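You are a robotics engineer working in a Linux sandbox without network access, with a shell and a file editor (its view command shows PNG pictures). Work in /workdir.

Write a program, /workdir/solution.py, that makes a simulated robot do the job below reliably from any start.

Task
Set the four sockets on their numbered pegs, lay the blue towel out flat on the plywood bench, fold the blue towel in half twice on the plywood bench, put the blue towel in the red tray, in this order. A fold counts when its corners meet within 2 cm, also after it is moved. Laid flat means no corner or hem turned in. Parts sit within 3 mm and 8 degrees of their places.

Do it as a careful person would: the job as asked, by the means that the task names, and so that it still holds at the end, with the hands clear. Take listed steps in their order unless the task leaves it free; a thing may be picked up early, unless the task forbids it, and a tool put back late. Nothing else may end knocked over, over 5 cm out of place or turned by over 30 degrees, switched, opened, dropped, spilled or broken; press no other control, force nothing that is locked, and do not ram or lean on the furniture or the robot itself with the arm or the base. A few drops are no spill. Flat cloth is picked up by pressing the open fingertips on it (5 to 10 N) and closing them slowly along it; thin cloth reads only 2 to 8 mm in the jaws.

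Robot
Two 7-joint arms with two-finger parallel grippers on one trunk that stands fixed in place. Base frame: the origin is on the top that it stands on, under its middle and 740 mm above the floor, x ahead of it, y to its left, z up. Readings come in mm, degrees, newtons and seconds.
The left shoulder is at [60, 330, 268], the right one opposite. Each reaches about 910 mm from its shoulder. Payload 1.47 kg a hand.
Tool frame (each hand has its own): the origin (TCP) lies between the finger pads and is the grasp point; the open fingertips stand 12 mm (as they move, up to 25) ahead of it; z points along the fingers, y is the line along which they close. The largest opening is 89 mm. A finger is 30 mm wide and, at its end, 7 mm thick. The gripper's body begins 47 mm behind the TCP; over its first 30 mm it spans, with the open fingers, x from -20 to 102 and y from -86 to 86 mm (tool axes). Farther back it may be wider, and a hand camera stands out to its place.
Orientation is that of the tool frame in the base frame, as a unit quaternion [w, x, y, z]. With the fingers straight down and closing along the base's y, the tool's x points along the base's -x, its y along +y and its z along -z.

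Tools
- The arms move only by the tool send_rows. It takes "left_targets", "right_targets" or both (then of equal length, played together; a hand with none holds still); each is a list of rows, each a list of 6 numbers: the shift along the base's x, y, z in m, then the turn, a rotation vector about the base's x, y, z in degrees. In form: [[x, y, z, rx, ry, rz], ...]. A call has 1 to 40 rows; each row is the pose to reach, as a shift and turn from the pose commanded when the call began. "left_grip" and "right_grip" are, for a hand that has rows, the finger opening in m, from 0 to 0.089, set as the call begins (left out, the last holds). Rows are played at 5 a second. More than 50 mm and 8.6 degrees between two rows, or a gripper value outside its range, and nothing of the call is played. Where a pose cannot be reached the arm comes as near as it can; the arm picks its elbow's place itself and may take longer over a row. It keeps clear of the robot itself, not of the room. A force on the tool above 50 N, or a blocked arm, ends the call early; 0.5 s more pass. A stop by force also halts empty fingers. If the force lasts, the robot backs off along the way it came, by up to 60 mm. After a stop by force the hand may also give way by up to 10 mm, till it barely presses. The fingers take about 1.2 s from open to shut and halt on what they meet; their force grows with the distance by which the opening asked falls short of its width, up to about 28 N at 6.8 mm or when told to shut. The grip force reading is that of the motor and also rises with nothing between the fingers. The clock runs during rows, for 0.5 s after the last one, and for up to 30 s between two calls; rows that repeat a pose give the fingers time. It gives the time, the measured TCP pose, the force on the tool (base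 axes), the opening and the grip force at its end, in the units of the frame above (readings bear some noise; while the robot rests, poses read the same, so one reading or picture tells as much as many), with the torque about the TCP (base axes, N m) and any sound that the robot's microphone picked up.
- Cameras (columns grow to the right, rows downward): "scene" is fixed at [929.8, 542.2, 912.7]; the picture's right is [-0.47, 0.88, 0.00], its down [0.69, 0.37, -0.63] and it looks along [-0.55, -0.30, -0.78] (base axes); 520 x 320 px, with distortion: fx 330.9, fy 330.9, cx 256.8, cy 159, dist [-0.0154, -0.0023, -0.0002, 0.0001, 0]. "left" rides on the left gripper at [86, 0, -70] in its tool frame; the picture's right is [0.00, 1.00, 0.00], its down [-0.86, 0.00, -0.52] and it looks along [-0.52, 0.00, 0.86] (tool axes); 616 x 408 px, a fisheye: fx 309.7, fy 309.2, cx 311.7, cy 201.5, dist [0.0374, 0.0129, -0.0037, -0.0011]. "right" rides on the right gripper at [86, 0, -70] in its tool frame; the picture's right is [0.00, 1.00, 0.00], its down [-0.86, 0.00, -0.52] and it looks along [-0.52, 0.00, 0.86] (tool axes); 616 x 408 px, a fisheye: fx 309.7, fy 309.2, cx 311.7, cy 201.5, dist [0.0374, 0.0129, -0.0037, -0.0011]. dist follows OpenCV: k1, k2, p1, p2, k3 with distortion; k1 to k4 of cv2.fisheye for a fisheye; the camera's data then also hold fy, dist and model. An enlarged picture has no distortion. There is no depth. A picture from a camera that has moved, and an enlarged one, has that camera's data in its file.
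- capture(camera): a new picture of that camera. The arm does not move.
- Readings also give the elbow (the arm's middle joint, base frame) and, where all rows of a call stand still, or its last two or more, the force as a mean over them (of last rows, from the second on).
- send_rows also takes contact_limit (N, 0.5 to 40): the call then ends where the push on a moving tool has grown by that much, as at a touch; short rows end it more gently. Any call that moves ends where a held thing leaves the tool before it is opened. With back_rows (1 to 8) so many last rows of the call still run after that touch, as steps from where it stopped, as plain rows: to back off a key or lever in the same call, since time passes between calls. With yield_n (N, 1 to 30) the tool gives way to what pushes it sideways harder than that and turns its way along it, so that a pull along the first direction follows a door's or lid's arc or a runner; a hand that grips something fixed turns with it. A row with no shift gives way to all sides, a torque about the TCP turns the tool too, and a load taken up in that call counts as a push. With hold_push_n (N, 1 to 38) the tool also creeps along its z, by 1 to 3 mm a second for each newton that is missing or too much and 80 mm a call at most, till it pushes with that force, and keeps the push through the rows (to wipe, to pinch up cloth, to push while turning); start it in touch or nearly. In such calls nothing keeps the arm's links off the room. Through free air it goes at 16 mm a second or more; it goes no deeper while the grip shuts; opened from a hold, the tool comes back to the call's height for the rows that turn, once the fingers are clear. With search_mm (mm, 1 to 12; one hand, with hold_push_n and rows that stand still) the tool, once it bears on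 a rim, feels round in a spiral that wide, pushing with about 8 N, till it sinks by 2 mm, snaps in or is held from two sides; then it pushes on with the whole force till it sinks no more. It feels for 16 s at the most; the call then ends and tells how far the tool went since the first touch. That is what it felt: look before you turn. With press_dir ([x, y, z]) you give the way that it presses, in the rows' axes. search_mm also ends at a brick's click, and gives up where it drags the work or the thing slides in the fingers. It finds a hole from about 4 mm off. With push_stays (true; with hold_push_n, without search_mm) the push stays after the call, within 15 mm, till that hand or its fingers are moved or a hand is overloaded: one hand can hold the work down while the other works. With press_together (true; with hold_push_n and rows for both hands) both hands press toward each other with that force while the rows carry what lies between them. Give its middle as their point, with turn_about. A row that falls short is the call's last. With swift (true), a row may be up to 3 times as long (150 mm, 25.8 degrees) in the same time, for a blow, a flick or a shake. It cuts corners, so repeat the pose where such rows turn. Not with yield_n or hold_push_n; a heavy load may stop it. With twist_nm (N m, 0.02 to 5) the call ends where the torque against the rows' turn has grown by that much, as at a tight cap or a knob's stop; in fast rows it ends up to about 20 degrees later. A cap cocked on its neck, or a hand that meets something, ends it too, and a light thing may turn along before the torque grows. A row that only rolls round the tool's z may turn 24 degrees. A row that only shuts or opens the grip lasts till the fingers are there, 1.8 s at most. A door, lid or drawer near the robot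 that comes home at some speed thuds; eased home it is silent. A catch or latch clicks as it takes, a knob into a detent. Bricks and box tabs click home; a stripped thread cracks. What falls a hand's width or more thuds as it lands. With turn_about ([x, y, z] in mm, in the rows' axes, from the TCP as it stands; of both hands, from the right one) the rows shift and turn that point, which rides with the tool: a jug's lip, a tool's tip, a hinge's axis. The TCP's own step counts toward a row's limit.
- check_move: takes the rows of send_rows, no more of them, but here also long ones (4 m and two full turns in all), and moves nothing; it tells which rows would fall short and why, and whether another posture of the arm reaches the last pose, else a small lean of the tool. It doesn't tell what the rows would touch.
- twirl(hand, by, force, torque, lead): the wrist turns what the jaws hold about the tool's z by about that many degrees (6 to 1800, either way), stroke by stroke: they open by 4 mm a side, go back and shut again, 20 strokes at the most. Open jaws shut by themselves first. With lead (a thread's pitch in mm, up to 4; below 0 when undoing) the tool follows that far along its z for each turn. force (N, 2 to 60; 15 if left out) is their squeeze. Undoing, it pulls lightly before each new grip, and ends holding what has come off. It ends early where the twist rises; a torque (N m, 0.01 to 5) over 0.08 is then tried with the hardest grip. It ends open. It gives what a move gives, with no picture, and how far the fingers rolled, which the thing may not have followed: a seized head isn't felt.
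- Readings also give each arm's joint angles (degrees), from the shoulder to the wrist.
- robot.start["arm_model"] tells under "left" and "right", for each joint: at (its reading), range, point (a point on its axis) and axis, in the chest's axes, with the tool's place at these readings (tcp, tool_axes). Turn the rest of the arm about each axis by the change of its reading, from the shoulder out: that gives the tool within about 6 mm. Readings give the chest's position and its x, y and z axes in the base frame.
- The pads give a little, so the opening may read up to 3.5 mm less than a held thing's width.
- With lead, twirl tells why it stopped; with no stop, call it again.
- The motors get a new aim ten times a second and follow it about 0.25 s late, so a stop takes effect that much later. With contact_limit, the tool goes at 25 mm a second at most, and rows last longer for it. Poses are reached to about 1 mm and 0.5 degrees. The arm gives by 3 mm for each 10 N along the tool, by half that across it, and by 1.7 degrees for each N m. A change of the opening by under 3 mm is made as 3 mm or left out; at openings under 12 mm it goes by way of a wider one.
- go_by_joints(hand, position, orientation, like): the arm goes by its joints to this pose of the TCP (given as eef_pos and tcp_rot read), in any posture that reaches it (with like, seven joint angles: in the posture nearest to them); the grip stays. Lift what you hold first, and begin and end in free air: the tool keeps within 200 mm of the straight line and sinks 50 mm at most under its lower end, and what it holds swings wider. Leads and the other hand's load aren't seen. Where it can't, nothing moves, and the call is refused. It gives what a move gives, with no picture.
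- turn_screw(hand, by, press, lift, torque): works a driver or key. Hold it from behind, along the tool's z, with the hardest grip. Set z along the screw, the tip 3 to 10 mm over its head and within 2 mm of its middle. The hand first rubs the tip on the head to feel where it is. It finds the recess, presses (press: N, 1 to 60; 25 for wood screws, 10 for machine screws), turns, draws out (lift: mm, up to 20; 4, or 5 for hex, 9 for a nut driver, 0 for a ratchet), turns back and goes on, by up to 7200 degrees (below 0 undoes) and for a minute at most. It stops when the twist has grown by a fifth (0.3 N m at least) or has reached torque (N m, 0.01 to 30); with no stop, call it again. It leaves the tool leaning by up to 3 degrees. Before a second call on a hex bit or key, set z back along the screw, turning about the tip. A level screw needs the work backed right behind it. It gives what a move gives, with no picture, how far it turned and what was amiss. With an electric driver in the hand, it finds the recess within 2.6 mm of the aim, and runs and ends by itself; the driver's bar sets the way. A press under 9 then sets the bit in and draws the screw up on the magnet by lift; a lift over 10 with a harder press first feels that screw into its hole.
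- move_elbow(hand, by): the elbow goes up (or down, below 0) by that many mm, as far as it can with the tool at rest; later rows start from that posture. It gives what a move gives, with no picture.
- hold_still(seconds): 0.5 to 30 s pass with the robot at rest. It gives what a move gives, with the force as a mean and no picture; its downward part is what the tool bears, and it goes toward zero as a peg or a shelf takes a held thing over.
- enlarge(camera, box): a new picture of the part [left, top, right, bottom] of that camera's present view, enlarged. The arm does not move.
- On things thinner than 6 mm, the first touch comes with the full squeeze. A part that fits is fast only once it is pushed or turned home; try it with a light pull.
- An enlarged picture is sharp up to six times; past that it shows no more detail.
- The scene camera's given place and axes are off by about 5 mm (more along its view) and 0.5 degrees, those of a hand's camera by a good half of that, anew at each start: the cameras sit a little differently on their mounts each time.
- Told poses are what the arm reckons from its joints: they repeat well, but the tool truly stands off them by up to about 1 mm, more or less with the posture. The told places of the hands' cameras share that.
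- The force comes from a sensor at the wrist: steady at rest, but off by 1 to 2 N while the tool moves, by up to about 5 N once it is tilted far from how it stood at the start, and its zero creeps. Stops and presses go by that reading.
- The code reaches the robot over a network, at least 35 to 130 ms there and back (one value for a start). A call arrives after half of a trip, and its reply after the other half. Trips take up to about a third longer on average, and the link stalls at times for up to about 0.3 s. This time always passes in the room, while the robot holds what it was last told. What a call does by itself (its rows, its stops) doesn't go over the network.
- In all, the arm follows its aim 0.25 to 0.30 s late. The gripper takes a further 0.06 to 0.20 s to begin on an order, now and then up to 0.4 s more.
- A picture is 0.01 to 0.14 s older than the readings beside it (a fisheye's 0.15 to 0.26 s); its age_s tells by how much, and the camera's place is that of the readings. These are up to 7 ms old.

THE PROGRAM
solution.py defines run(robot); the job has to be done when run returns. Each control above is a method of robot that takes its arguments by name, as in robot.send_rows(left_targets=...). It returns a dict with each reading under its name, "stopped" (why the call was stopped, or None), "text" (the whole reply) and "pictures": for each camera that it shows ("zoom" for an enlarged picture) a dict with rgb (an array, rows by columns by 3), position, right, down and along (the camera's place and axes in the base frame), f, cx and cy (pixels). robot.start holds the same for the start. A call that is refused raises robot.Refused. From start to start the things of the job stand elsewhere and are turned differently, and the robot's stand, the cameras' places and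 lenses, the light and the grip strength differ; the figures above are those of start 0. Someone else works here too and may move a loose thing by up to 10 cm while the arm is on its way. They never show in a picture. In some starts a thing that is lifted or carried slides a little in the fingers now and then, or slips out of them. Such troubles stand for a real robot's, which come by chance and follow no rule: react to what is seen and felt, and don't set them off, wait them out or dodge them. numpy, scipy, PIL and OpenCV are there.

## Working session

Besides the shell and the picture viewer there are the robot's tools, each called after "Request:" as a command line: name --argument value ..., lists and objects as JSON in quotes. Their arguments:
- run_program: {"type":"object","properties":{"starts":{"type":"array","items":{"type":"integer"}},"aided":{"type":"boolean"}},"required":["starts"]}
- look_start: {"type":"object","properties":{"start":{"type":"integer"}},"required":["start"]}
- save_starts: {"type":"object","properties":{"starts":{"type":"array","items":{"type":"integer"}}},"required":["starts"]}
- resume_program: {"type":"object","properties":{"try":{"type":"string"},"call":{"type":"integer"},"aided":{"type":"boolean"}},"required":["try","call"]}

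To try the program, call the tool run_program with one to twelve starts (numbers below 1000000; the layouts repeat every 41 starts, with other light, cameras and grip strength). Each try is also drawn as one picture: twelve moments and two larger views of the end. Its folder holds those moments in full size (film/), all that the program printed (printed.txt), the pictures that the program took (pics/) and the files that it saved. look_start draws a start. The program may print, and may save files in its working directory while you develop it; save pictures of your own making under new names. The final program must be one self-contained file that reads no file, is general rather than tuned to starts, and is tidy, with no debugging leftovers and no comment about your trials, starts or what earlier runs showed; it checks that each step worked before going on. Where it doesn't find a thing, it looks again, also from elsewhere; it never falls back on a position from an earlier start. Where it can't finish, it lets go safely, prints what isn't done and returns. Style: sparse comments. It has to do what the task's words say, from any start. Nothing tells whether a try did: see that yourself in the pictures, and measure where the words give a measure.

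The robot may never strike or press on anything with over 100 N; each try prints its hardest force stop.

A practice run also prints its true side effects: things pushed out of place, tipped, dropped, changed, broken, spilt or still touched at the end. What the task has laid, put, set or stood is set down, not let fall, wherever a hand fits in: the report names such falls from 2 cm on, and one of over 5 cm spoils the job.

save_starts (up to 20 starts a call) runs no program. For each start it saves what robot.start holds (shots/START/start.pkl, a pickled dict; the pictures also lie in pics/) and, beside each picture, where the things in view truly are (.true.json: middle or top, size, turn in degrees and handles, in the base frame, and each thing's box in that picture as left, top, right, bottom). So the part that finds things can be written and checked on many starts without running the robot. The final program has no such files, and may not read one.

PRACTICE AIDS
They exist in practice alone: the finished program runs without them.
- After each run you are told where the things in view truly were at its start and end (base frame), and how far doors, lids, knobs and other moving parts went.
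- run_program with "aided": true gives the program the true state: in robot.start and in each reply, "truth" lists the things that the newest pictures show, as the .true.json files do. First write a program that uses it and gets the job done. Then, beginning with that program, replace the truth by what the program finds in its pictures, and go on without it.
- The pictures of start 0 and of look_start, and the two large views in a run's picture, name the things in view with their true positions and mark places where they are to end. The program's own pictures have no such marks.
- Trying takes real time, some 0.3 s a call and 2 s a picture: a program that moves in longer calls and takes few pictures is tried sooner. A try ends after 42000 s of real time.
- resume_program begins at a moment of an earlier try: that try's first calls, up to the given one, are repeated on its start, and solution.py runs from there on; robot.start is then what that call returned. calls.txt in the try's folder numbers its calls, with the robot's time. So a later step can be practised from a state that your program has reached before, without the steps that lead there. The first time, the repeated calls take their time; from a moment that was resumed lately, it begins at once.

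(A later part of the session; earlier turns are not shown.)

```bash
cd /workdir && wc -l src/*.py && cat src/folder.py
```

```text
   268 src/arms.py
   172 src/base.py
    93 src/bench.py
   242 src/cloth.py
    89 src/dbg.py
    63 src/dbg2.py
    38 src/edges.py
    84 src/eyes.py
   346 src/folder.py
    13 src/main.py
   395 src/sockets.py
   262 src/things.py
   650 src/towel.py
  2715 total
class TowelFolder:
    def __init__(self, worker):
        self.worker, self.arms, self.eyes, self.bench = worker, worker.arms, worker.eyes, worker.bench
        self.hands = ClothHands(worker)
        self.fold_places, self.loose, self.led = [], None, np.zeros(2)
        self.tries = self.spreads = self.smoothings = self.lifts = 0
        self.stroked = []

    def do_all(self):
        self.begin()
        hand, mishaps = None, 0
        for _ in range(30):
            try:
                if hand:
                    self.gather(hand)
                if self.advance(self.look()):
                    return
                hand, mishaps = None, 0
            except Trouble:
                hand, mishaps = self.hands.keep_one(), mishaps + 1
                if not hand or not self.hands.holding[hand].corner or mishaps % 3 == 0:
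                    hand = self.hands.let_go()
                if mishaps > 8 or self.lifts and not self.fold_places:
                    break
        self.hands.let_go()
        raise Trouble("the towel is not " + ("laid out and folded" if self.loose is None else "in the tray"))

    def advance(self, sheet):
        """Checks how the towel lies and takes the next step; a spoilt fold is undone. Tells whether all is done."""
        if self.loose is not None and self.well_folded(sheet):
            if self.tray.gap(sheet.line).max() < 0:
                return True
            self.stow(sheet)
            return False
        self.loose, tips = None, sheet.ends()
        shear = dist(tips[0].xy, tips[2].xy) - dist(tips[1].xy, tips[3].xy)
        if self.lifts > 1 or sheet.faults().max() > min(0.93 + 0.07 * self.tries, 1.6):
            self.tries += 1
            self.open_out(sheet)
        elif abs(shear) > 10 + 5 * self.smoothings and self.smoothings < 2:
            self.smoothings += 1
            self.hands.smooth([Spot.on_corner(sheet, tip, 48) for tip in tips[int(shear > 0)::2]])
        else:
            self.lifts += 1
            self.fold(sheet)
        return False

    def open_out(self, sheet):
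        """A ridge at a corner is stroked flat. What is turned under would be creased by that, and has to hang out."""
        hands, tips, faults = self.hands, sheet.ends(), sheet.faults()
        worst, (a, b) = tips[faults.argmax()], tips[2:] if faults.argmax() < 2 else tips[:2]
        if (self.lifts < 2 and faults.max() < 3 and all(dist(worst.xy, xy) > 80 for xy in self.stroked)
                and ((worst.xy - sheet.middle) @ self.led > 0 or sheet.streak(worst.xy) > 0.045)):
            self.stroked.append(worst.xy)
            hands.flatten(Spot.on_corner(sheet, worst, 41, STROKE))
        elif self.spreads < 2 and max(a.flaw, b.flaw) < 13 and -20 < dist(a.xy, b.xy) - LONG < 10 and sheet.area > 0.6 * LONG * SHORT:
            self.spread(sheet, a, b)
        else:
            self.gather(*hands.take(self.first_holds(sheet)))

    def well_folded(self, sheet):
        misfit = sheet.misfit(LONG / 2, SHORT / 2)
        if self.bench.lookup(self.bench.top, sheet.line).mean() < 0.85:
            return misfit < 26  # It droops over the bench's edge.
        return misfit < 11 and sheet.streak(max(sheet.corners(), key=self.loose.dot)) < 0.057

    def begin(self):
        bench, pictures = self.bench, self.worker.survey(VIEWS)
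        bench.draw(pictures)
        if not bench.tray.any():
            raise Trouble("the tray was not found")
        self.tray = Tray(pictures, bench.grid.xy(np.argwhere(bench.tray).mean(0)[::-1]))
        self.hands.map_room(self.tray)
        cells = np.argwhere(bench.cloth)[:, ::-1]
        self.near = bench.grid.xy(cells.mean(0)) if len(cells) else self.hands.centre
        self.axis = toward(90)
        self.plan_folds()

    def overhead(self, xy, z):
        arms, free, options = self.arms, [hand for hand in HANDS if hand not in self.hands.holding], []
        for hand, yaw, pitch in itertools.product(free, range(-180, 180, 15), (16, 30, 44)):
            back = 63 + (pitch - 16) * (z + 70) / 55
            p = pitched(xy - back * toward(yaw), z, arms.easy_yaw(hand, xy, yaw), pitch)
            cost = arms.strain(hand, p) + 6 * (toward(yaw) @ self.axis) ** 2 + dist(arms.aim[hand][:2], xy) / 400
            options.append((cost + (pitch - 16) / 3, hand, p))
        for afresh in (False, True):
            for _, hand, p in cheapest(options, 10):
                if other(hand) in free:
                    self.worker.park(other(hand))
                if afresh or arms.astray(hand):
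                    self.worker.park(hand)
                way = [arms.here(hand, z=max(arms.aim[hand][2], TRAVEL)), p]
                if arms.possible({hand: way}):
                    arms.move(hand, *way, grip=OPEN)
                    return self.eyes.look(hand)
        raise Trouble("there is no view of the towel")

    def look(self):
        pictures, xy = [], self.near
        for _ in range(4):
            pictures.append(self.overhead(xy, 400 if self.loose is None else 270))
            sheet = Sheet(self.bench, pictures, self.near)
            self.near, self.axis = sheet.middle, sheet.axis
            if not len(sheet.hidden):
                break
            xy = (sheet.middle + sheet.hidden[len(sheet.hidden) // 2]) / 2
        return sheet

    def lay(self, shape, drag, sides, onward, last=7):
        place = self.hands.lay(self.hands.lay_places(shape, drag, sides, onward, last))
        self.near, self.axis = place.end - np.mean([t for _, t in shape]) * place.n, toward(place.angle)
        return place.n

    def first_holds(self, sheet):
        """Well inside the outline, since a pinch at a tucked edge would crease it for good."""
        hands, middle = self.hands, sheet.line.mean(0)
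        radius = np.clip(250 * (sheet.area / LONG / SHORT - 0.3), 0, 130)
        places = [(max(0, 45 - sheet.depth(xy)) / 2 + abs(dist(xy, middle) - radius) / 10
                   + min(hands.awkward(hand, xy) for hand in HANDS) / 4 + hands.cramped(xy, 60), xy)
                  for xy in Grid(middle, 160, 16).points()[..., :2].reshape(-1, 2) if sheet.depth(xy) > 12]
        for (cost, xy), turn in itertools.product(cheapest(places, 12), (0, 45, -45, 90)):
            yield from hands.singles(HANDS, Spot.anywhere(xy, heading(sheet.axis) + turn), cost + abs(turn) / 90)

    def hold_diagonal(self, hand):
        """From one hold to two opposite corners. Names the hand that caught the second, which is never wound up."""
        hands, opening = self.hands, OPEN
        for _ in range(4):
            hands.catch(hand, opening)
            length = hands.level(hand)
            if hands.holding[hand].corner:
                if length > 465:
                    self.arms.follow(hands.abreast([(hands.spot, 90, length + 3, 316)], hands.turns()))
                    return other(hand)
                opening = 44  # The towel hangs doubled; narrow jaws take one corner of a pair.
            hands.release([hand])
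            hand = other(hand)
        hands.let_go()
        raise Trouble("no two corners were found")

    def gather(self, hand):
        """Lays the towel down doubled along a diagonal, and opens it by the long hem of the upper half."""
        hands = self.hands
        self.loose, self.spreads = None, 0

        def onward(place):
            return hands.awkward(other(hand), place(-110 * self.worker.side(hand), 110))

        for _ in range(6):
            hand = self.hold_diagonal(hand)
            half = hands.line()[2] / 2 + 25
            hem = self.take_peak(other(hand), self.lay([(half, -15), (120, 220), (-120, 220), (-half, -15)], 50, (1, -1), onward))
            if hem:
                return self.lay_open(hem.inside, 440)
        raise Trouble("no corner lies open")

    def take_peak(self, hand, n):
        """This hand lets go and takes the far end of the other's long hem, if that lies open."""
        hands, middle = self.hands, self.hands.line()[0]
        kept = tips_of(self.arms.aim[other(hand)])[:2]
        hands.release([hand])
        guess = middle + 110 * unit(middle - kept) - 150 * n
        picture = self.overhead(guess + 30 * n, 260)
        sheet = Sheet(self.bench, [picture], guess, half=300, step=1.0)
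        hems = [hem for hem in sheet.hems(10, 48) if 320 < dist(hem.tip.xy, kept) < 470
                and (middle - hem.tip.xy) @ n > 70 and hem.tip.inward @ n > 0.4]
        hem = max(hems, key=lambda hem: hem.along @ unit(kept - middle), default=None)
        if hem is None or sheet.covered(hem, picture):
            return None
        hands.take(hands.singles([hand], Spot.on_corner(sheet, hem.tip)))
        return hem

    def spread(self, sheet, *tips):
        """Lays the towel out anew from the two ends of a long hem."""
        hands = self.hands
        self.spreads += 1
        hands.take(hands.pairs(*(Spot.on_corner(sheet, tip) for tip in tips)))
        self.lay_open(sheet.middle - hands.line()[0], hands.line()[2] + 9)

    def lay_open(self, inside, longest):
        """The held hem leads, so that it is not turned over."""
        hands = self.hands
        side = -np.sign(across(toward(hands.line()[1])) @ inside)
        hands.hoist(310, longest)

        def onward(place):
            return hands.awkward_pair(place(0, -25), place(0, 250)) + hands.awkward_pair(place(190, 235), place(-190, 235)) / 4

        self.led = self.lay([(225, -35), (225, 262), (-225, 262), (-225, -35)], 70, [side], onward, 26)
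        self.stroked, self.smoothings, self.lifts = [], 0, 0
        hands.unpinch(self.led)

    def overhangs(self, ends, inward, step):
        """Cost and landing for the places along this side of the bench where both folds can be made."""
        arms, hands, edges = self.arms, self.hands, np.linspace(*ends, int(dist(*ends) / step))
        for edge, skew, keeper in itertools.product(edges, (20, -20, 25, -25, 33, -33, 45, -45), HANDS):
            place, hand = Overhang(edge, inward, skew, keeper), other(keeper)
            if abs(place.angle - 90) > 115 or arms.radius(hand, place.near) > 720:
                continue
            hems = np.linspace(place.near, place.far, 7)
            cost = hands.hemmed_in(np.linspace(hems - 90 * place.n, hems + LONG / 2 * place.n, 7), 45).max()
            if cost < 18:
                cost += abs(skew) / 10 + (max(0, abs(place.angle - 90) - 60) / 20) ** 2
                for h, xy in zip((keeper, keeper, hand), place.holds + place.holds[1:]):
                    cost += hands.toil(h, hands.aloft(h, xy, 8, arms.easy_yaw(h, xy, place.angle, 180)))
                middle, angle, span, z = place.stations(SHORT - 38)[0]
                if cost < math.inf and max(arms.radius(h, middle + self.worker.side(h) * span / 2 * toward(angle)) for h in HANDS) < 880:
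                    yield cost + min((more + hands.worst(hand, [bite.way[1], over[2], over[-1]])
                                      for more, bite, over in place.taking(arms)), default=math.inf), place

    def find_edge(self, edge, inward):
        """A close view of the bench's edge corrects this point on it."""
        picture = self.overhead(edge + 70 * inward, 300)
        line = at(edge, 0) + np.outer(np.arange(-120, 121, 4), at(across(inward), 0))
        points = line + np.arange(-30, 31)[:, None, None] * at(inward, 0)
        wood = picture.sample(points, woody(picture).astype(np.float32)).mean(1)
        return edge + (ndimage.gaussian_filter1d(wood, 2, order=1).argmax() - 30) * inward

    def sides(self):
        """The ends of each side of the bench, and its inward direction."""
        corners = self.bench.corners
        return [(ends, unit(corners.mean(0) - ends.mean(0))) for ends in np.stack([corners, np.roll(corners, -1, 0)], 1)]

    def plan_folds(self):
        for step in (30, 8):
            for _, place in cheapest((option for side in self.sides() for option in self.overhangs(*side, step)), 1):
                ends = self.find_edge(place.edge, place.inward) + np.outer((-60, 60), across(place.inward))
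                self.fold_places = cheapest(self.overhangs(ends, place.inward, 8), 50)
            if self.fold_places:
                return

    def twist(self, place, turns):
        """The cost to the last joints of folding there, if the hands are turned so against the line between them."""
        keeper, yaws = place.keeper, {hand: place.angle + turns[hand] for hand in HANDS}
        return sum((abs(yaw - self.arms.azimuth(hand, xy)) / 100) ** 6 for hand, yaw, xy in (
            (keeper, yaws[keeper], place.holds[0]), (keeper, yaws[keeper] - 180 * place.sense, place.holds[1]),
            (other(keeper), yaws[other(keeper)], place.holds[1])))

    def fold(self, sheet):
        """Lifts the towel by the line across its middle, lays the two halves down together and folds that across."""
        @functools.cache
        def onward(*turns):
            return min((cost + self.twist(place, dict(zip(HANDS, turns))) for cost, place in self.fold_places), default=math.inf)

        hands, options = self.hands, []
        for sides in itertools.permutations(sheet.corners().reshape(2, 2, 2)):
            left, right = Spot.mid_hem(sheet, *sides), Spot.mid_hem(sheet, *sides[::-1])
            options += [(cost + onward(*(round(p[3] - 90 - wrap(right.inward - 90)) for p, _ in grips.values())), grips)
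                        for cost, grips in hands.pairings(left, right)]
        hands.take(options)
        hands.hoist(LONG / 2 + 23, SHORT - 28)
        place = hands.lay((cost + self.twist(place, hands.turns()), place) for cost, place in self.fold_places)
        place.holds = [tips_of(self.arms.aim[hand])[:2] for hand in (place.keeper, other(place.keeper))]
        self.near, self.axis = (place.end + place.far) / 2, place.out
        hands.release([other(place.keeper)], -40 * place.out)
        self.find_pairs(place)
        hands.turn_over(place)
        self.axis, self.loose = place.n, unit(place.far - place.end)

    def find_pairs(self, place):
        """Where the doubled towel's corners really are; the jutting ones droop."""
        picture = self.overhead(place.near - 80 * place.out + 30 * place.n, 260)
        near, far = (max(Sheet(self.bench, [picture], self.near, z, 330, 1.0).line, key=lambda xy: xy @ (way - place.n))
                     for z, way in ((-20, place.out), (2, -place.out)))
        near = near + np.clip((place.near - near) @ place.inward, -35, 35) * place.inward
        if dist(near, place.near) > 25 or dist(far, place.far) > 25:
            raise Trouble("the first fold does not lie true")
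        place.near, place.far = near, far - 2 * place.n

    def find_tray(self):
        tray = Tray([self.overhead(self.tray.middle, 380)], self.tray.middle)
        if tray.sure and max(dist(tray.middle, self.tray.middle), 2 * abs(wrap(tray.yaw - self.tray.yaw, 180))) > 10:
            self.tray = tray
            self.hands.map_room(tray)

    def bites(self, packet, edge, inward):
        """Cost, hand and bite for each way to take the corners of a packet that juts out here."""
        arms, hands = self.arms, self.hands
        run = min(packet.axes, key=lambda way: abs(way @ inward))
        for hand, slant, lean, camera in itertools.product(HANDS, (13, 20, 35), (62, 50), (90, -90)):
            cost = hands.awkward(hand, self.tray.middle)
            if cost < 20 and arms.radius(hand, edge) < 720:
                fingers = toward(slant) @ [run, inward]
                bite = Bite(packet.corner + (42 - slant / 3) * run + (JUT - 19) * inward, edge, inward, 80,
                            arms.easy_yaw(hand, edge, heading(fingers) + camera), lean * fingers)
                if bite.short < 9:
                    yield cost + hands.worst(hand, bite.way[1:3]) + (62 - lean) / 4 + max(0, bite.short) / 2, hand, bite

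    def brinks(self, packet):
        """Cost, place on the bench's edge, middle and turn for the ways to slide the packet out over it."""
        place = self.fold_places[0][1]
        for way, along in itertools.product(packet.axes, range(-600, 601, 25)):
            edge, turn = place.edge + along * across(place.inward), wrap(heading(place.inward) - heading(way))
            middle = edge - JUT * place.inward + turned(packet.middle - packet.corner, turn)
            stages = [packet.moved(packet.middle + s * (middle - packet.middle), s * turn) for s in np.linspace(0.1, 1, 10)]
            cost = self.hands.hemmed_in(np.array([stage.cover() for stage in stages]), 40).max() + self.hands.cramped(middle, 30)
            if cost < 10:
                cost += min((more for more, *_ in self.bites(stages[-1], edge, place.inward)), default=math.inf)
                yield cost + abs(turn) / 40 + dist(middle, packet.middle) / 300, edge, middle, turn

    def stow(self, sheet):
        """Slides the packet till it juts out over the bench's edge; from there it is carried by all its four corners."""
        hands, inward = self.hands, self.fold_places[0][1].inward
        frame = sheet.frame(LONG / 2, SHORT / 2)
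        k = np.argmax(frame @ self.loose)
        packet = Packet(frame.mean(0), unit(frame[3 - k] - frame[k]), unit(frame[k ^ 1] - frame[k]))
        near = sheet.line[np.linalg.norm(sheet.line - packet.corner, axis=1) < 45]
        packet = packet.moved(packet.middle + ((near - packet.corner) @ packet.axes.T).min(0) @ packet.axes, 0)
        self.find_tray()
        for _, edge, middle, turn in cheapest(self.brinks(packet), 1):
            brink = self.find_edge(edge, inward)
            goal = packet.moved(middle + brink - edge, turn)
            spot = Spot(packet.middle, heading(packet.axes[1]), 0, lambda seen: packet.middle + sheet.slide(seen, *frame), PUSH)
            hands.slide(spot, goal.middle, turn)
            self.expect(goal)
            return self.carry(goal, brink, inward)
        raise Trouble("there is no room to take the towel up")

    def expect(self, packet):
        self.near, self.axis, self.loose = packet.middle, packet.axes[1], -packet.way(DIAGONAL)

    def carry(self, packet, edge, inward):
        arms, hands, options = self.arms, self.hands, []
        for cost, hand, bite in cheapest(self.bites(packet, edge, inward), 8):
            ways = cheapest(hands.carryings(hand, packet, bite, self.tray))
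            options += [(cost + more / 3, hand, bite, up, ways) for more, _, up, _ in ways[:1]]
        for (_, hand, bite, up, ways), afresh in itertools.product(cheapest(options), (False, True)):
            self.worker.park(other(hand))
            if afresh or arms.astray(hand):
                self.worker.park(hand)
            if arms.possible({hand: bite.way + up}):
                hands.bite(hand, bite, 4)
                arms.move(hand, *up, speed=150)
                return self.put_in(hand, ways)
        raise Trouble("the corners are out of reach")

    def put_in(self, hand, ways):
        arms, hands = self.arms, self.hands
        for _, goal, _, down in ways:
            arms.lift_elbow(hand)
            over = hands.way_round(hand, down[0])
            if arms.possible({hand: over + down}) and not arms.attempt({hand: over}, speed=150) and arms.possible({hand: down}):
                hands.check_hold()
                self.expect(goal)
                arms.move(hand, *down, speed=110)
                return hands.slip_out(hand)
        raise Trouble("the tray is out of reach")
```

```bash
cd /workdir && cat src/towel.py | head -520
```

```text
HOVER, LOW, HIGH = 150.0, 280.0, 860.0
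HELD, LAYER = 1.25, 1.1
# Turning a half over: angle, share of the way, height. Kept low, so that the fold only rolls on and no slack is left.
TURN = ((35, 0.05, 35), (70, 0.15, 60), (105, 0.32, 75), (135, 0.52, 72), (160, 0.75, 50), (180, 1, 12))
PINCH, PLUCK, STROKE, PUSH = 36.0, 50.0, 55.0, 80.0
JUT, DIAGONAL = 28.0, heading((SHORT, LONG))


def on_tips(xy, z, yaw, lean=(0.0, 0.0)):
    """The pose that has the shut fingertips at this place."""
    p = pose(xy, z, yaw, lean)
    p[:3] += swing(p[4:]).apply(24 * UP)
    return p


def on_lower_tip(xy, z, opening, yaw, lean):
    p = pose(xy, z, yaw, lean)
    rot = tool_rot(p)
    p[:3] += rot.apply([0, np.sign(rot.apply([0, 1, 0])[2]) * opening / 2, -fingertip(opening)])
    return p


def tips_of(p):
    return p[:3] - swing(p[4:]).apply(24 * UP)


def shifted(p, by):
    return p + np.r_[by, 0, 0, 0, 0]


def turned(v, angle):
    return toward(angle) @ [v, across(v)]


def beside(point, yaw, lean, back):
    """Camera down, the fingers toward this point from where yaw heads."""
    return pose(point[:2] + back * toward(yaw), point[2], yaw, -lean * toward(yaw))


class Spot:
    """A place to take hold, the heading along which the jaws close there, and that in which the cloth runs off.

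    From a closer view, update tells where the place has got to."""

    def __init__(self, xy, closing, inward=0.0, update=None, opening=PINCH, corner=False):
        self.xy, self.closing, self.inward = xy, closing, inward
        self.update, self.opening, self.corner = update, opening, corner
        self.caught = corner and update is None

    @classmethod
    def on_corner(cls, sheet, tip, inset=38, opening=PINCH):
        xy = tip.xy + inset * tip.inward
        return cls(xy, heading(tip.inward), heading(tip.inward), lambda seen: xy + sheet.slide(seen, xy), opening, True)

    @classmethod
    def mid_hem(cls, sheet, ends, opposite):
        inward = unit((opposite - ends).sum(0))
        xy = sheet.nearest(ends.mean(0)) + 19 * inward
        return cls(xy, heading(inward) + 90, heading(inward), lambda seen: xy + sheet.slide(seen, xy, *ends))

    @classmethod
    def anywhere(cls, xy, closing):
        def update(seen):
            if seen.depth(xy) < 8:
                raise Trouble("the towel does not lie as expected")
            return xy

        return cls(xy, closing, closing, update, PLUCK)


class Bite:
    """A hold by the faces on what juts out over the bench's edge; the lower fingertip gets as near to its aim as it can."""

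    def __init__(self, aim, edge, inward, opening, yaw, lean):
        self.opening, self.attitude = opening, (yaw, lean)
        low = 13 - opening * toward(np.linalg.norm(lean))[1]
        p = on_lower_tip(aim, low, opening, yaw, lean)
        points = p[:3] + tool_rot(p).apply(hand_points(opening))
        self.short = ((points[points[:, 2] < 6, :2] - edge) @ inward).max() + 4
        self.tip = aim - max(0, self.short + 3) * inward
        # The finger comes in close to the bench and rises outward, along the arc of the drooping cloth.
        arc = aim - self.short * inward - self.tip
        self.way = [on_lower_tip(self.tip - back * unit(lean) + share * arc, z, opening, yaw, lean) for back, share, z in (
            (60, 1, 70), (60, 1, low), (0, 1, low), (0, 1, 0.75 * low), (0, 0.3, 0.45 * low), (0, 0, 0.15 * low), (0, 0, 4))]

    def closed_to(self, opening):
        return on_lower_tip(self.tip, 5, opening, *self.attitude)


class Packet:
    """The twice folded towel: its middle, and the ways along its hem and its side from where the four corners meet."""

    def __init__(self, middle, hem, side):
        self.middle, self.axes = middle, np.array([hem, side])
        self.corner = middle - [SHORT / 4, LONG / 4] @ self.axes
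        self.sense = np.sign(across(hem) @ side)

    def way(self, slant):
        return toward(slant) @ self.axes

    def moved(self, middle, turn):
        return Packet(middle, *(turned(v, turn) for v in self.axes))

    def cover(self):
        return self.middle + Grid((0, 0), (SHORT / 4, LONG / 4), SHORT / 8).points()[..., :2] @ self.axes


class Landing:
    """Where the middle of a held line ends, its heading and its way of travel.

    The descent tells how far back and how high it goes till then; beyond is the room that the hands need after it."""

    def __init__(self, end, angle, n, descent, beyond=0):
        self.end, self.angle, self.n, self.descent, self.beyond = end, angle, n, descent, beyond

    def stations(self, span):
        return [(self.end - back * self.n, self.angle, span, z) for back, z in self.descent]


class Overhang(Landing):
    """The doubled towel, drawn in over the bench's edge so that no corner hooks under, till one pair of corners juts out.

    There a hand can take both layers by their faces. The other, the keeper, still holds that end of the fold."""

    def __init__(self, edge, inward, skew, keeper):
        n, hang = toward(heading(inward) - skew), LONG / 2 - 12
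        self.edge, self.inward, self.skew, self.sense = edge, inward, skew, np.sign(skew)
        self.keeper, self.out = keeper, -self.sense * across(n)
        self.near = edge - (41 + abs(skew) / 6) * inward
        self.far = self.near - SHORT * self.out
        start, angle = hang + 115, 90 + wrap(heading(self.out) + (-90 if keeper == "left" else 90))
        super().__init__((self.near + self.far) / 2 + (hang - 3) * n, angle, n,
                         [(start, hang + 22), (start, hang - 65), (160, 95), (65, 70), (0, 8)])
        self.holds = [self.end + s * (SHORT / 2 - 19) * self.out for s in (1, -1)]

    def stations(self, span):
        """It sets out less askew, so that all corners hang beyond the edge."""
        stations, turn = super().stations(span), 1.2 * (self.skew - 20 * self.sense)
        shift = span / 2 * (self.out - toward(heading(self.out) + turn))
        return [(middle + shift, angle + turn, span, z) for middle, angle, _, z in stations[:2]] + stations[2:]

    def keeping(self, yaw, tilt):
        """The keeper's way when this half is turned over."""
        a, b = self.holds[0], self.holds[1] - 5 * self.out
        return [on_tips(a + share * (b - a), z, yaw - self.sense * angle, -tilt * toward(angle)[1] * self.n) for angle, share, z in TURN]

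    def taking(self, arms):
        """For each way of the other hand: cost, bite and way over."""
        for lean, slant, camera in itertools.product((58, 45), (10, -10, 30), (0, 180)):
            yaw = arms.easy_yaw(other(self.keeper), self.near, heading(self.n) + camera)
            attitudes = [(yaw + self.sense * (angle - 90) * (1 - slant / 90),
                          lean * turned(self.n, self.sense * slant * toward(angle)[1])) for angle, *_ in ((0,), *TURN)]
            bite = Bite(self.near + 19 * self.n - 15 * self.out, self.edge, self.inward, 88, *attitudes[0])
            if bite.short < 4:
                way = [(self.holds[1] - self.holds[0]) @ self.n - 2, (self.far + self.near - 2 * bite.tip) @ self.out]
                over = [on_tips(bite.tip + share * np.dot(way, [self.n, self.out]), z, *attitude)
                        for (_, share, z), attitude in zip(TURN, attitudes[1:])]
                yield (58 - lean) / 8 + abs(slant - 10) / 15 + max(0, bite.short + 10) / 2, bite, over


class ClothHands:
    """Pinching, hanging and laying, with the choice of where."""

    def __init__(self, worker):
        self.worker, self.arms, self.eyes, self.bench = worker, worker.arms, worker.eyes, worker.bench
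        self.holding = {}
        self.spoilt = []

    def map_room(self, tray):
        def inside(mask):
            return (ndimage.distance_transform_edt(mask) - ndimage.distance_transform_edt(~mask)) * bench.grid.step

        bench = self.bench
        xy = bench.grid.points()[..., :2]
        bench.relief = np.maximum(WALL_TOP * ndimage.binary_dilation(bench.wall), RIM_TOP * (abs(tray.gap(xy) + 2) < 9))
        free = ~bench.wall & (tray.gap(xy) > 0) & (bench.rail.gap(xy) > 0) & (np.linalg.norm(xy, axis=2) > 55)
        for hand in HANDS:
            free &= np.linalg.norm(xy - self.arms.shoulder[hand][:2], axis=2) > 68
        self.room, self.clear, self.void = inside(free & bench.top), inside(free), inside(free & ~bench.top)
        cells = xy[::4, ::4][self.room[::4, ::4] > 10]
        self.cells = cells[self.awkward("left", cells) + self.awkward("right", cells) < 40]
        self.centre = self.cells[np.argmin(self.cramped(self.cells, 250) / 20 + self.awkward_pair(
            self.cells + [0, 230], self.cells - [0, 230]))]
        self.spot = self.cells[np.argmin(self.cramped(self.cells, 220) + (((self.cells - [300, 0]) / 14) ** 2).sum(1))]

    def cramped(self, xy, margin):
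        return (np.maximum(0, margin - self.bench.lookup(self.room, xy)) / 10) ** 2

    def hemmed_in(self, xy, margin):
        """As cramped, but beyond the bench's edge there is room."""
        return (np.maximum(0, margin - self.bench.lookup(self.clear, xy)) / 10) ** 2

    def awkward(self, hand, xy):
        """A quick guess at the strain of working at these places."""
        own, apart = (np.linalg.norm(xy - self.arms.shoulder[h][:2], axis=-1) for h in (hand, other(hand)))
        return ((np.maximum(0, 300 - own) / 45) ** 2 + (np.maximum(0, own - 540) / 55) ** 2
                + (np.maximum(0, 300 - apart) / 30) ** 2 + (np.maximum(0, 130 - xy[..., 0]) / 30) ** 2)

    def awkward_pair(self, a, b):
        sine = (a - b)[..., 1] / np.linalg.norm(a - b, axis=-1)
        return np.minimum(self.awkward("left", a) + self.awkward("right", b) + 2 * (1 - sine) ** 4,
                          self.awkward("left", b) + self.awkward("right", a) + 2 * (1 + sine) ** 4)

    def aloft(self, hand, xy, z, yaw, tilt=(0.0, 0.0)):
        """The fingertips at this place, leaning no more than the arm's length demands."""
        out = self.arms.outward(hand, xy)
        sense = 1 if self.arms.stretch(hand, on_tips(xy, z, yaw)) > 400 else -1
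        for lean in range(0, 64, 3):
            p = on_tips(xy, max(z, 7 + lean / 4), yaw, sense * lean * out + tilt)
            if 190 < self.arms.stretch(hand, p) < 610:
                break
        return p

    def toil(self, hand, p, opening=PINCH):
        """The strain of a pose; without bound where the hand would touch something other than the bench."""
        points = p[:3] + tool_rot(p).apply(hand_points(opening))
        height = self.bench.height(points[:, :2], margin=6, cloth=0)
        return math.inf if ((height > 0) & (points[:, 2] < height + 5)).any() else self.arms.strain(hand, p)

    def worst(self, hand, poses):
        return max(self.toil(hand, p) for p in poses)

    def pinches(self, hand, spot, stroke=0):
        """Cost and pose of each way for this hand to take hold there, or to stroke this far outward."""
        options = []
        for turn, pitch in itertools.product((0, -180, 180), (0, -12, -24, 12, 24)):
            yaw = self.arms.easy_yaw(hand, spot.xy, spot.closing + 90, 180) + turn
            p = on_tips(spot.xy + np.sign(pitch) * 8 * toward(yaw), abs(pitch) / 4, yaw, pitch * toward(yaw))
            cost = max(self.toil(hand, shifted(p, -out * toward(spot.inward)), spot.opening) for out in {0, stroke})
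            cost += abs(pitch) / (4 if spot.opening > PLUCK else 15) + 5 * sum(dist(p, old) < 14 for old in self.spoilt)
            options.append((cost, p))
        return cheapest(options)

    def singles(self, hands, spot, cost=0.0, stroke=0):
        return [(cost + more, {hand: (p, spot)}) for hand in hands for more, p in self.pinches(hand, spot, stroke)]

    def pairings(self, left, right):
        crossing = 2 * (1 - unit(left.xy - right.xy)[1]) ** 4
        for (cost, p), (more, q) in itertools.product(self.pinches("left", left), self.pinches("right", right)):
            gap = min(hand_gap(p, q), hand_gap(on_tips(left.xy, 0, p[3]), on_tips(right.xy, 0, q[3])))
            if gap > 16 and crossing < 8.5:
                yield cost + more + crossing + (max(0, 45 - gap) / 16) ** 2, {"left": (p, left), "right": (q, right)}

    def pairs(self, a, b):
        return [*self.pairings(a, b), *self.pairings(b, a)]

    def hover(self, p):
        return raised(p, HOVER - p[2])

    def approach(self, grips):
        """Brings the hands, one after the other, over their pinches if the way down is open."""
        arms = self.arms
        for order in itertools.permutations(grips):
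            ways = {hand: [arms.aim[hand]] for hand in grips}
            for hand in order:
                for p in arms.way(hand, self.hover(grips[hand][0]), TRAVEL):
                    for h in grips:
                        ways[h].append(p if h == hand else ways[h][-1])
            if arms.possible({h: ways[h] + [grips[h][0]] for h in grips}):
                for hand in order:
                    p, spot = grips[hand]
                    arms.move(hand, *arms.way(hand, self.hover(p), TRAVEL), grip=spot.opening)
                return True
        return False

    def reach(self, options):
        """Approaches the cheapest option that works; each is a cost and, hand by hand, a pose and its spot."""
        for (_, grips), afresh in itertools.product(cheapest(options, 12), (False, True)):
            for hand in HANDS:
                if hand not in self.holding and (afresh or hand not in grips or self.arms.astray(hand)):
                    self.worker.park(hand)
            if self.approach(grips):
                return grips
        raise Trouble("the towel is out of reach")

    def glance(self, hand):
        return Sheet(self.bench, [self.eyes.look(hand)], self.arms.aim[hand], half=300, step=1.0)

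    def take(self, options):
        """Both hands look before either touches, and they close together, so that neither pulls the other's place away."""
        grips, poses = self.reach(options), {}
        self.spoilt += [p for p, _ in grips.values()]
        for hand, (p, spot) in grips.items():
            poses[hand] = shifted(p, spot.update(self.glance(hand)) - spot.xy)
        self.arms.follow({hand: [self.hover(p), raised(p, 30)] for hand, p in poses.items()})
        for hand, (_, spot) in grips.items():
            self.holding[hand] = spot
            if spot.opening == PLUCK and self.pluck(hand, poses[hand]):
                del poses[hand]
        self.pinch(poses)
        if min(map(self.arms.width, grips)) < HELD:
            raise Trouble("the pinch is empty")
        del self.spoilt[-len(grips):]
        return grips

    def touch(self, hand, p):
        halt = self.arms.attempt({hand: [raised(p, -5)]}, contact_limit=4)
        if not halt or "reach" in halt:
            raise Trouble("the fingers met nothing")

    def pluck(self, hand, p):
        """Takes a fold that stands up. Tells whether there was one."""
        self.arms.move(hand, raised(p, 22))
        self.arms.grip(hand, 0)
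        return self.arms.width(hand) > HELD

    def pinch(self, poses):
        """Where layers may lie on each other, a light press takes only the top one."""
        arms, layered = self.arms, any(self.holding[hand].opening == PLUCK for hand in poses)
        for opening, press in zip((PINCH, PINCH + 8), (3, 7) if layered else (7, 10)):
            if not poses:
                break
            for hand, p in poses.items():
                arms.move(hand, raised(p, 16), grip=opening)
                self.touch(hand, p)
            for width, rows in ((opening, 3), (6, 2)):
                arms.grip(list(poses), width, rows=rows, hold_push_n=press, press_dir=[0, 0, -1])
            # Under the full press the jaws may leave out their last step with its squeeze.
            arms.send({hand: [raised(arms.aim[hand], 1.8)] for hand in poses}, {hand: 0 for hand in poses})
            poses = {hand: p for hand, p in poses.items() if arms.width(hand) < HELD}

    def flatten(self, spot):
        """The inner finger pins the cloth while the outer one draws out a ridge that lies between them."""
        arms, inward = self.arms, toward(spot.inward)
        (hand, (p, _)), = self.reach(self.singles(HANDS, spot, stroke=24)).items()
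        tips = tips_of(shifted(p, spot.update(self.glance(hand)) - spot.xy))

        def stance(opening, z):
            return on_lower_tip(tips[:2] + (STROKE / 2 - opening) * inward, tips[2] + z, opening, p[3], p[4:] + 0.1 * inward)

        arms.move(hand, stance(STROKE, 18))
        self.touch(hand, stance(STROKE, 0))
        z = arms.aim[hand][2] - stance(STROKE, 2)[2]
        for opening in (STROKE, 63, 71, 78, 85):
            arms.send({hand: [stance(opening, z)]}, {hand: opening})
        arms.attempt({hand: [shifted(arms.aim[hand], -8 * inward)]})
        arms.withdraw(hand, 80)

    def smooth(self, spots):
        """Presses on two opposite corners and strokes them apart."""
        arms, grips = self.arms, self.reach(self.pairs(*spots))
        arms.follow({hand: [raised(p, 16)] for hand, (p, _) in grips.items()})
        for hand, (p, _) in grips.items():
            self.touch(hand, p)
        arms.attempt({hand: [shifted(arms.aim[hand], -16 * toward(spot.inward))] for hand, (_, spot) in grips.items()}, speed=25)
        arms.attempt({hand: [raised(arms.aim[hand], 80)] for hand in HANDS})

    def slide(self, spot, goal, turn):
        """Presses the open fingertips on the packet, whose layers then move as one."""
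        def way(p):
            return [pose(turned(p[:2] - spot.xy, s * turn) + spot.xy + s * (goal - spot.xy), p[2], p[3] + s * turn,
                         turned(p[4:], s * turn)) for s in (0.25, 0.5, 0.75, 1)]

        arms = self.arms
        (hand, (p, _)), = self.reach((cost + self.worst(hand, way(p)), {hand: (p, spot)})
                                     for hand in HANDS for cost, p in self.pinches(hand, spot)).items()
        by = spot.update(self.glance(hand)) - spot.xy
        p, spot.xy = raised(shifted(p, by), fingertip(PUSH) - 24), spot.xy + by
        arms.move(hand, raised(p, 22))
        self.touch(hand, p)
        arms.attempt({hand: way(arms.aim[hand])}, speed=70, hold_push_n=4, press_dir=[0, 0, -1])
        arms.withdraw(hand, 80)

    def line(self):
        """Middle, heading and length of the line from the right fingertips to the left."""
        a, b = (tips_of(self.arms.aim[hand])[:2] for hand in HANDS)
        return (a + b) / 2, 90 + wrap(heading(a - b) - 90), dist(a, b)

    def abreast(self, stations, turns):
        """Way points of both hands; a station is a line's middle, heading, length and height."""
        return {hand: [self.aloft(hand, middle + self.worker.side(hand) * span / 2 * toward(angle), z, angle + turns[hand])
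                       for middle, angle, span, z in stations] for hand in HANDS}

    def turns(self):
        return {hand: self.arms.aim[hand][3] - self.line()[1] for hand in HANDS}

    def hoist(self, z, longest):
        """Lifts what both hands hold and pulls it taut."""
        arms, turns = self.arms, self.turns()
        middle, angle, span = self.line()
        for share in (0, 0.3, 0.6, 1):
            stations = [(middle + share * u ** 2 * (self.centre - middle), angle, span - 4, u * z) for u in (1 / 3, 2 / 3, 1)]
            taut = self.abreast([(stations[-1][0], angle, longest, z)], turns)
            ways = self.abreast(stations, turns)
            if arms.possible({hand: ways[hand] + taut[hand] for hand in HANDS}):
                break
        else:
            raise Trouble("the towel cannot be lifted there")
        arms.follow(ways, speed=130)
        self.tauten(longest)

    def tauten(self, longest):
        arms, (middle, angle, _) = self.arms, self.line()
        taut = self.abreast([(middle, angle, longest, tips_of(arms.aim["left"])[2])], self.turns())

        def tension():
            return (arms.force("right") - arms.force("left"))[:2] @ toward(angle) / 2

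        slack = tension()
        for _ in range(4):
            if not arms.attempt(taut, contact_limit=2.2) or tension() > slack + 1.3:
                break
        self.check_hold()
        return self.line()[2]

    def check_hold(self):
        if min(self.arms.width(hand) for hand in self.holding) < 1:
            raise Trouble("the towel slipped")

    def descent(self, hang, drag, last, dipping):
        """How far short of its end and how high the held edge goes while a hanging sheet is laid."""
        start = hang + drag + 45
        if dipping:
            return [(start, hang + 22), (start, hang - 70), (170, 115), (65, 70), (0, last)]
        taut = [(hang * u ** 2 + drag * (0.6 * u ** 3 + 0.4 * u), hang * u) for u in (0.85, 0.65, 0.45, 0.25)]
        return [(start, hang + 22), *taut, (0, last)]

    def lay_places(self, shape, full_drag, sides, onward, last):
        """Where to lay a hanging sheet, best drawn in over the bench's edge; shape is its outline along and behind the held line."""
        cover = np.linspace(np.linspace(shape[0], shape[1], 5), np.linspace(shape[3], shape[2], 5), 6).reshape(-1, 2)
        hang, span = cover[:, 1].max(), self.line()[2]
        for angle, side, drag in itertools.product(range(0, 181, 10), sides, (full_drag, 5)):
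            e = toward(angle)
            n = side * across(e)

            def place(s, t):
                return self.cells + s * e - t * n

            cost = np.max([self.cramped(place(s, t), 40) + 3 * self.hemmed_in(place(s, t), 25)
                           + self.hemmed_in(place(s, t + drag), 10) / 3 for s, t in cover], 0)
            cost[cost > 70] = math.inf
            for back, weight in ((0, 1), (hang + drag + 45, 0.15)):
                cost += weight * (self.awkward("left", place(span / 2, back)) + self.awkward("right", place(-span / 2, back)))
            dipping = np.min([self.bench.lookup(self.void, place(s, hang + drag + 45)) for s, _ in shape], 0) > 35
            cost += 2 * (1 - e[1]) ** 4 + onward(place) + (full_drag - drag) / 20 - 5 * dipping * (len(sides) == 1)
            for _ in range(2):
                best = int(np.argmin(cost))
                yield cost[best], Landing(self.cells[best], angle, n, self.descent(hang, drag, last, dipping[best]), 35)
                cost = cost + 99 * (np.linalg.norm(self.cells - self.cells[best], axis=1) < 35)

    def lay(self, places):
        """Draws what hangs between the hands down on the bench, at the cheapest of these landings that works."""
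        arms, turns = self.arms, self.turns()
        middle, angle, span = self.line()
        options = []
        for cost, place in cheapest(places, 50):
            down = place.stations(span - 3)
            over = [(middle + s * (down[0][0] - middle), angle + s * (down[0][1] - angle), *down[0][2:]) for s in (0.25, 0.5, 0.75, 1)]
            over, down = self.abreast(over, turns), self.abreast(down, turns)
            cost += sum(self.worst(hand, way + [shifted(way[-1], place.beyond * place.n)]) for hand, way in down.items())
            options.append((cost + abs(place.angle - angle) / 60, place, over, down))
        for _, place, over, down in cheapest(options):
            if arms.possible({hand: [*over[hand], shifted(way[0], -20 * place.n), *way] for hand, way in down.items()}):
                arms.follow(over, speed=140)
                arms.wait(0.5)
                self.check_hold()
                arms.follow(down, speed=110)
                return place
        raise Trouble("there is no room for the towel")

    def release(self, hands, aside=(0, 0)):
        hands = list(hands)
        for hand in hands:
            del self.holding[hand]
        self.arms.grip(hands, 30)
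        self.arms.attempt({hand: [raised(shifted(self.arms.aim[hand], aside), z) for z in (3, 100)] for hand in hands})

    def unpinch(self, n):
        """Lands the two held corners tip outward, draws them taut and opens the pinches while pressing."""
        arms, line = self.arms, toward(self.line()[1])

        def moved(*steps):
            return {hand: [raised(shifted(arms.aim[hand], out * self.worker.side(hand) * line + on * n), up)
                           for out, on, up in steps] for hand in HANDS}

        arms.follow(moved((-10, -3, -13), (-17, -5, -21), (-3, 13, -21)), speed=60)
        for hand in HANDS:
            arms.attempt({hand: [raised(arms.aim[hand], -12)]}, contact_limit=4)
        self.holding = {}
        arms.send(moved(*[(0, 0, -2.4)] * 4), {hand: 40 for hand in HANDS})
        arms.attempt(moved((14, 14, 0)), speed=60)
        arms.attempt(moved((0, 0, 100)))

    def bite(self, hand, bite, layers):
        """The lower finger stays in place while the jaws shut."""
        arms = self.arms
        arms.move(hand, *bite.way[:2], grip=bite.opening)
        if not arms.attempt({hand: bite.way[2:]}, contact_limit=6):
            for opening in np.arange(0, bite.opening, 22)[::-1]:
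                arms.send({hand: [bite.closed_to(opening)]}, {hand: opening})
        if not LAYER * (layers - 0.6) < arms.width(hand) < 20:
            arms.grip(hand, 40)
            arms.attempt({hand: [shifted(arms.aim[hand], -60 * unit(bite.attitude[1])), bite.way[0]]})
            raise Trouble("the corners were missed")
        self.holding[hand] = Spot(bite.tip, 0)

    def slip_out(self, hand):
        """Lets go of a bite and draws the fingers off it."""
        arms, p = self.arms, self.arms.aim[hand]
        del self.holding[hand]
        p = on_lower_tip(tips_of(p), max(20, tips_of(p)[2]), 12, p[3], p[4:])
        arms.send({hand: [p]}, {hand: 12})
        arms.move(hand, raised(shifted(p, -50 * unit(p[4:])), 12), speed=60)
        arms.withdraw(hand, HOVER)

    def turn_over(self, place):
        """Takes the jutting corners from below and above, and with both hands turns their half over onto the other."""
        arms, keeper, hand = self.arms, place.keeper, other(place.keeper)
        options = cheapest((cost + self.worst(hand, bite.way + over), bite, over) for cost, bite, over in place.taking(arms))
        for (_, bite, over), tilt in itertools.product(options, (35, 15, 0)):
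            keeping = place.keeping(arms.aim[keeper][3], tilt)
            if arms.possible({hand: bite.way + over, keeper: [arms.aim[keeper]] * len(bite.way) + keeping}):
                break
        else:
            raise Trouble("the corners are out of reach")
        self.bite(hand, bite, 2)
        arms.follow({hand: over, keeper: keeping}, speed=100)
        self.check_hold()
        self.slip_out(hand)
        self.release([keeper])
```

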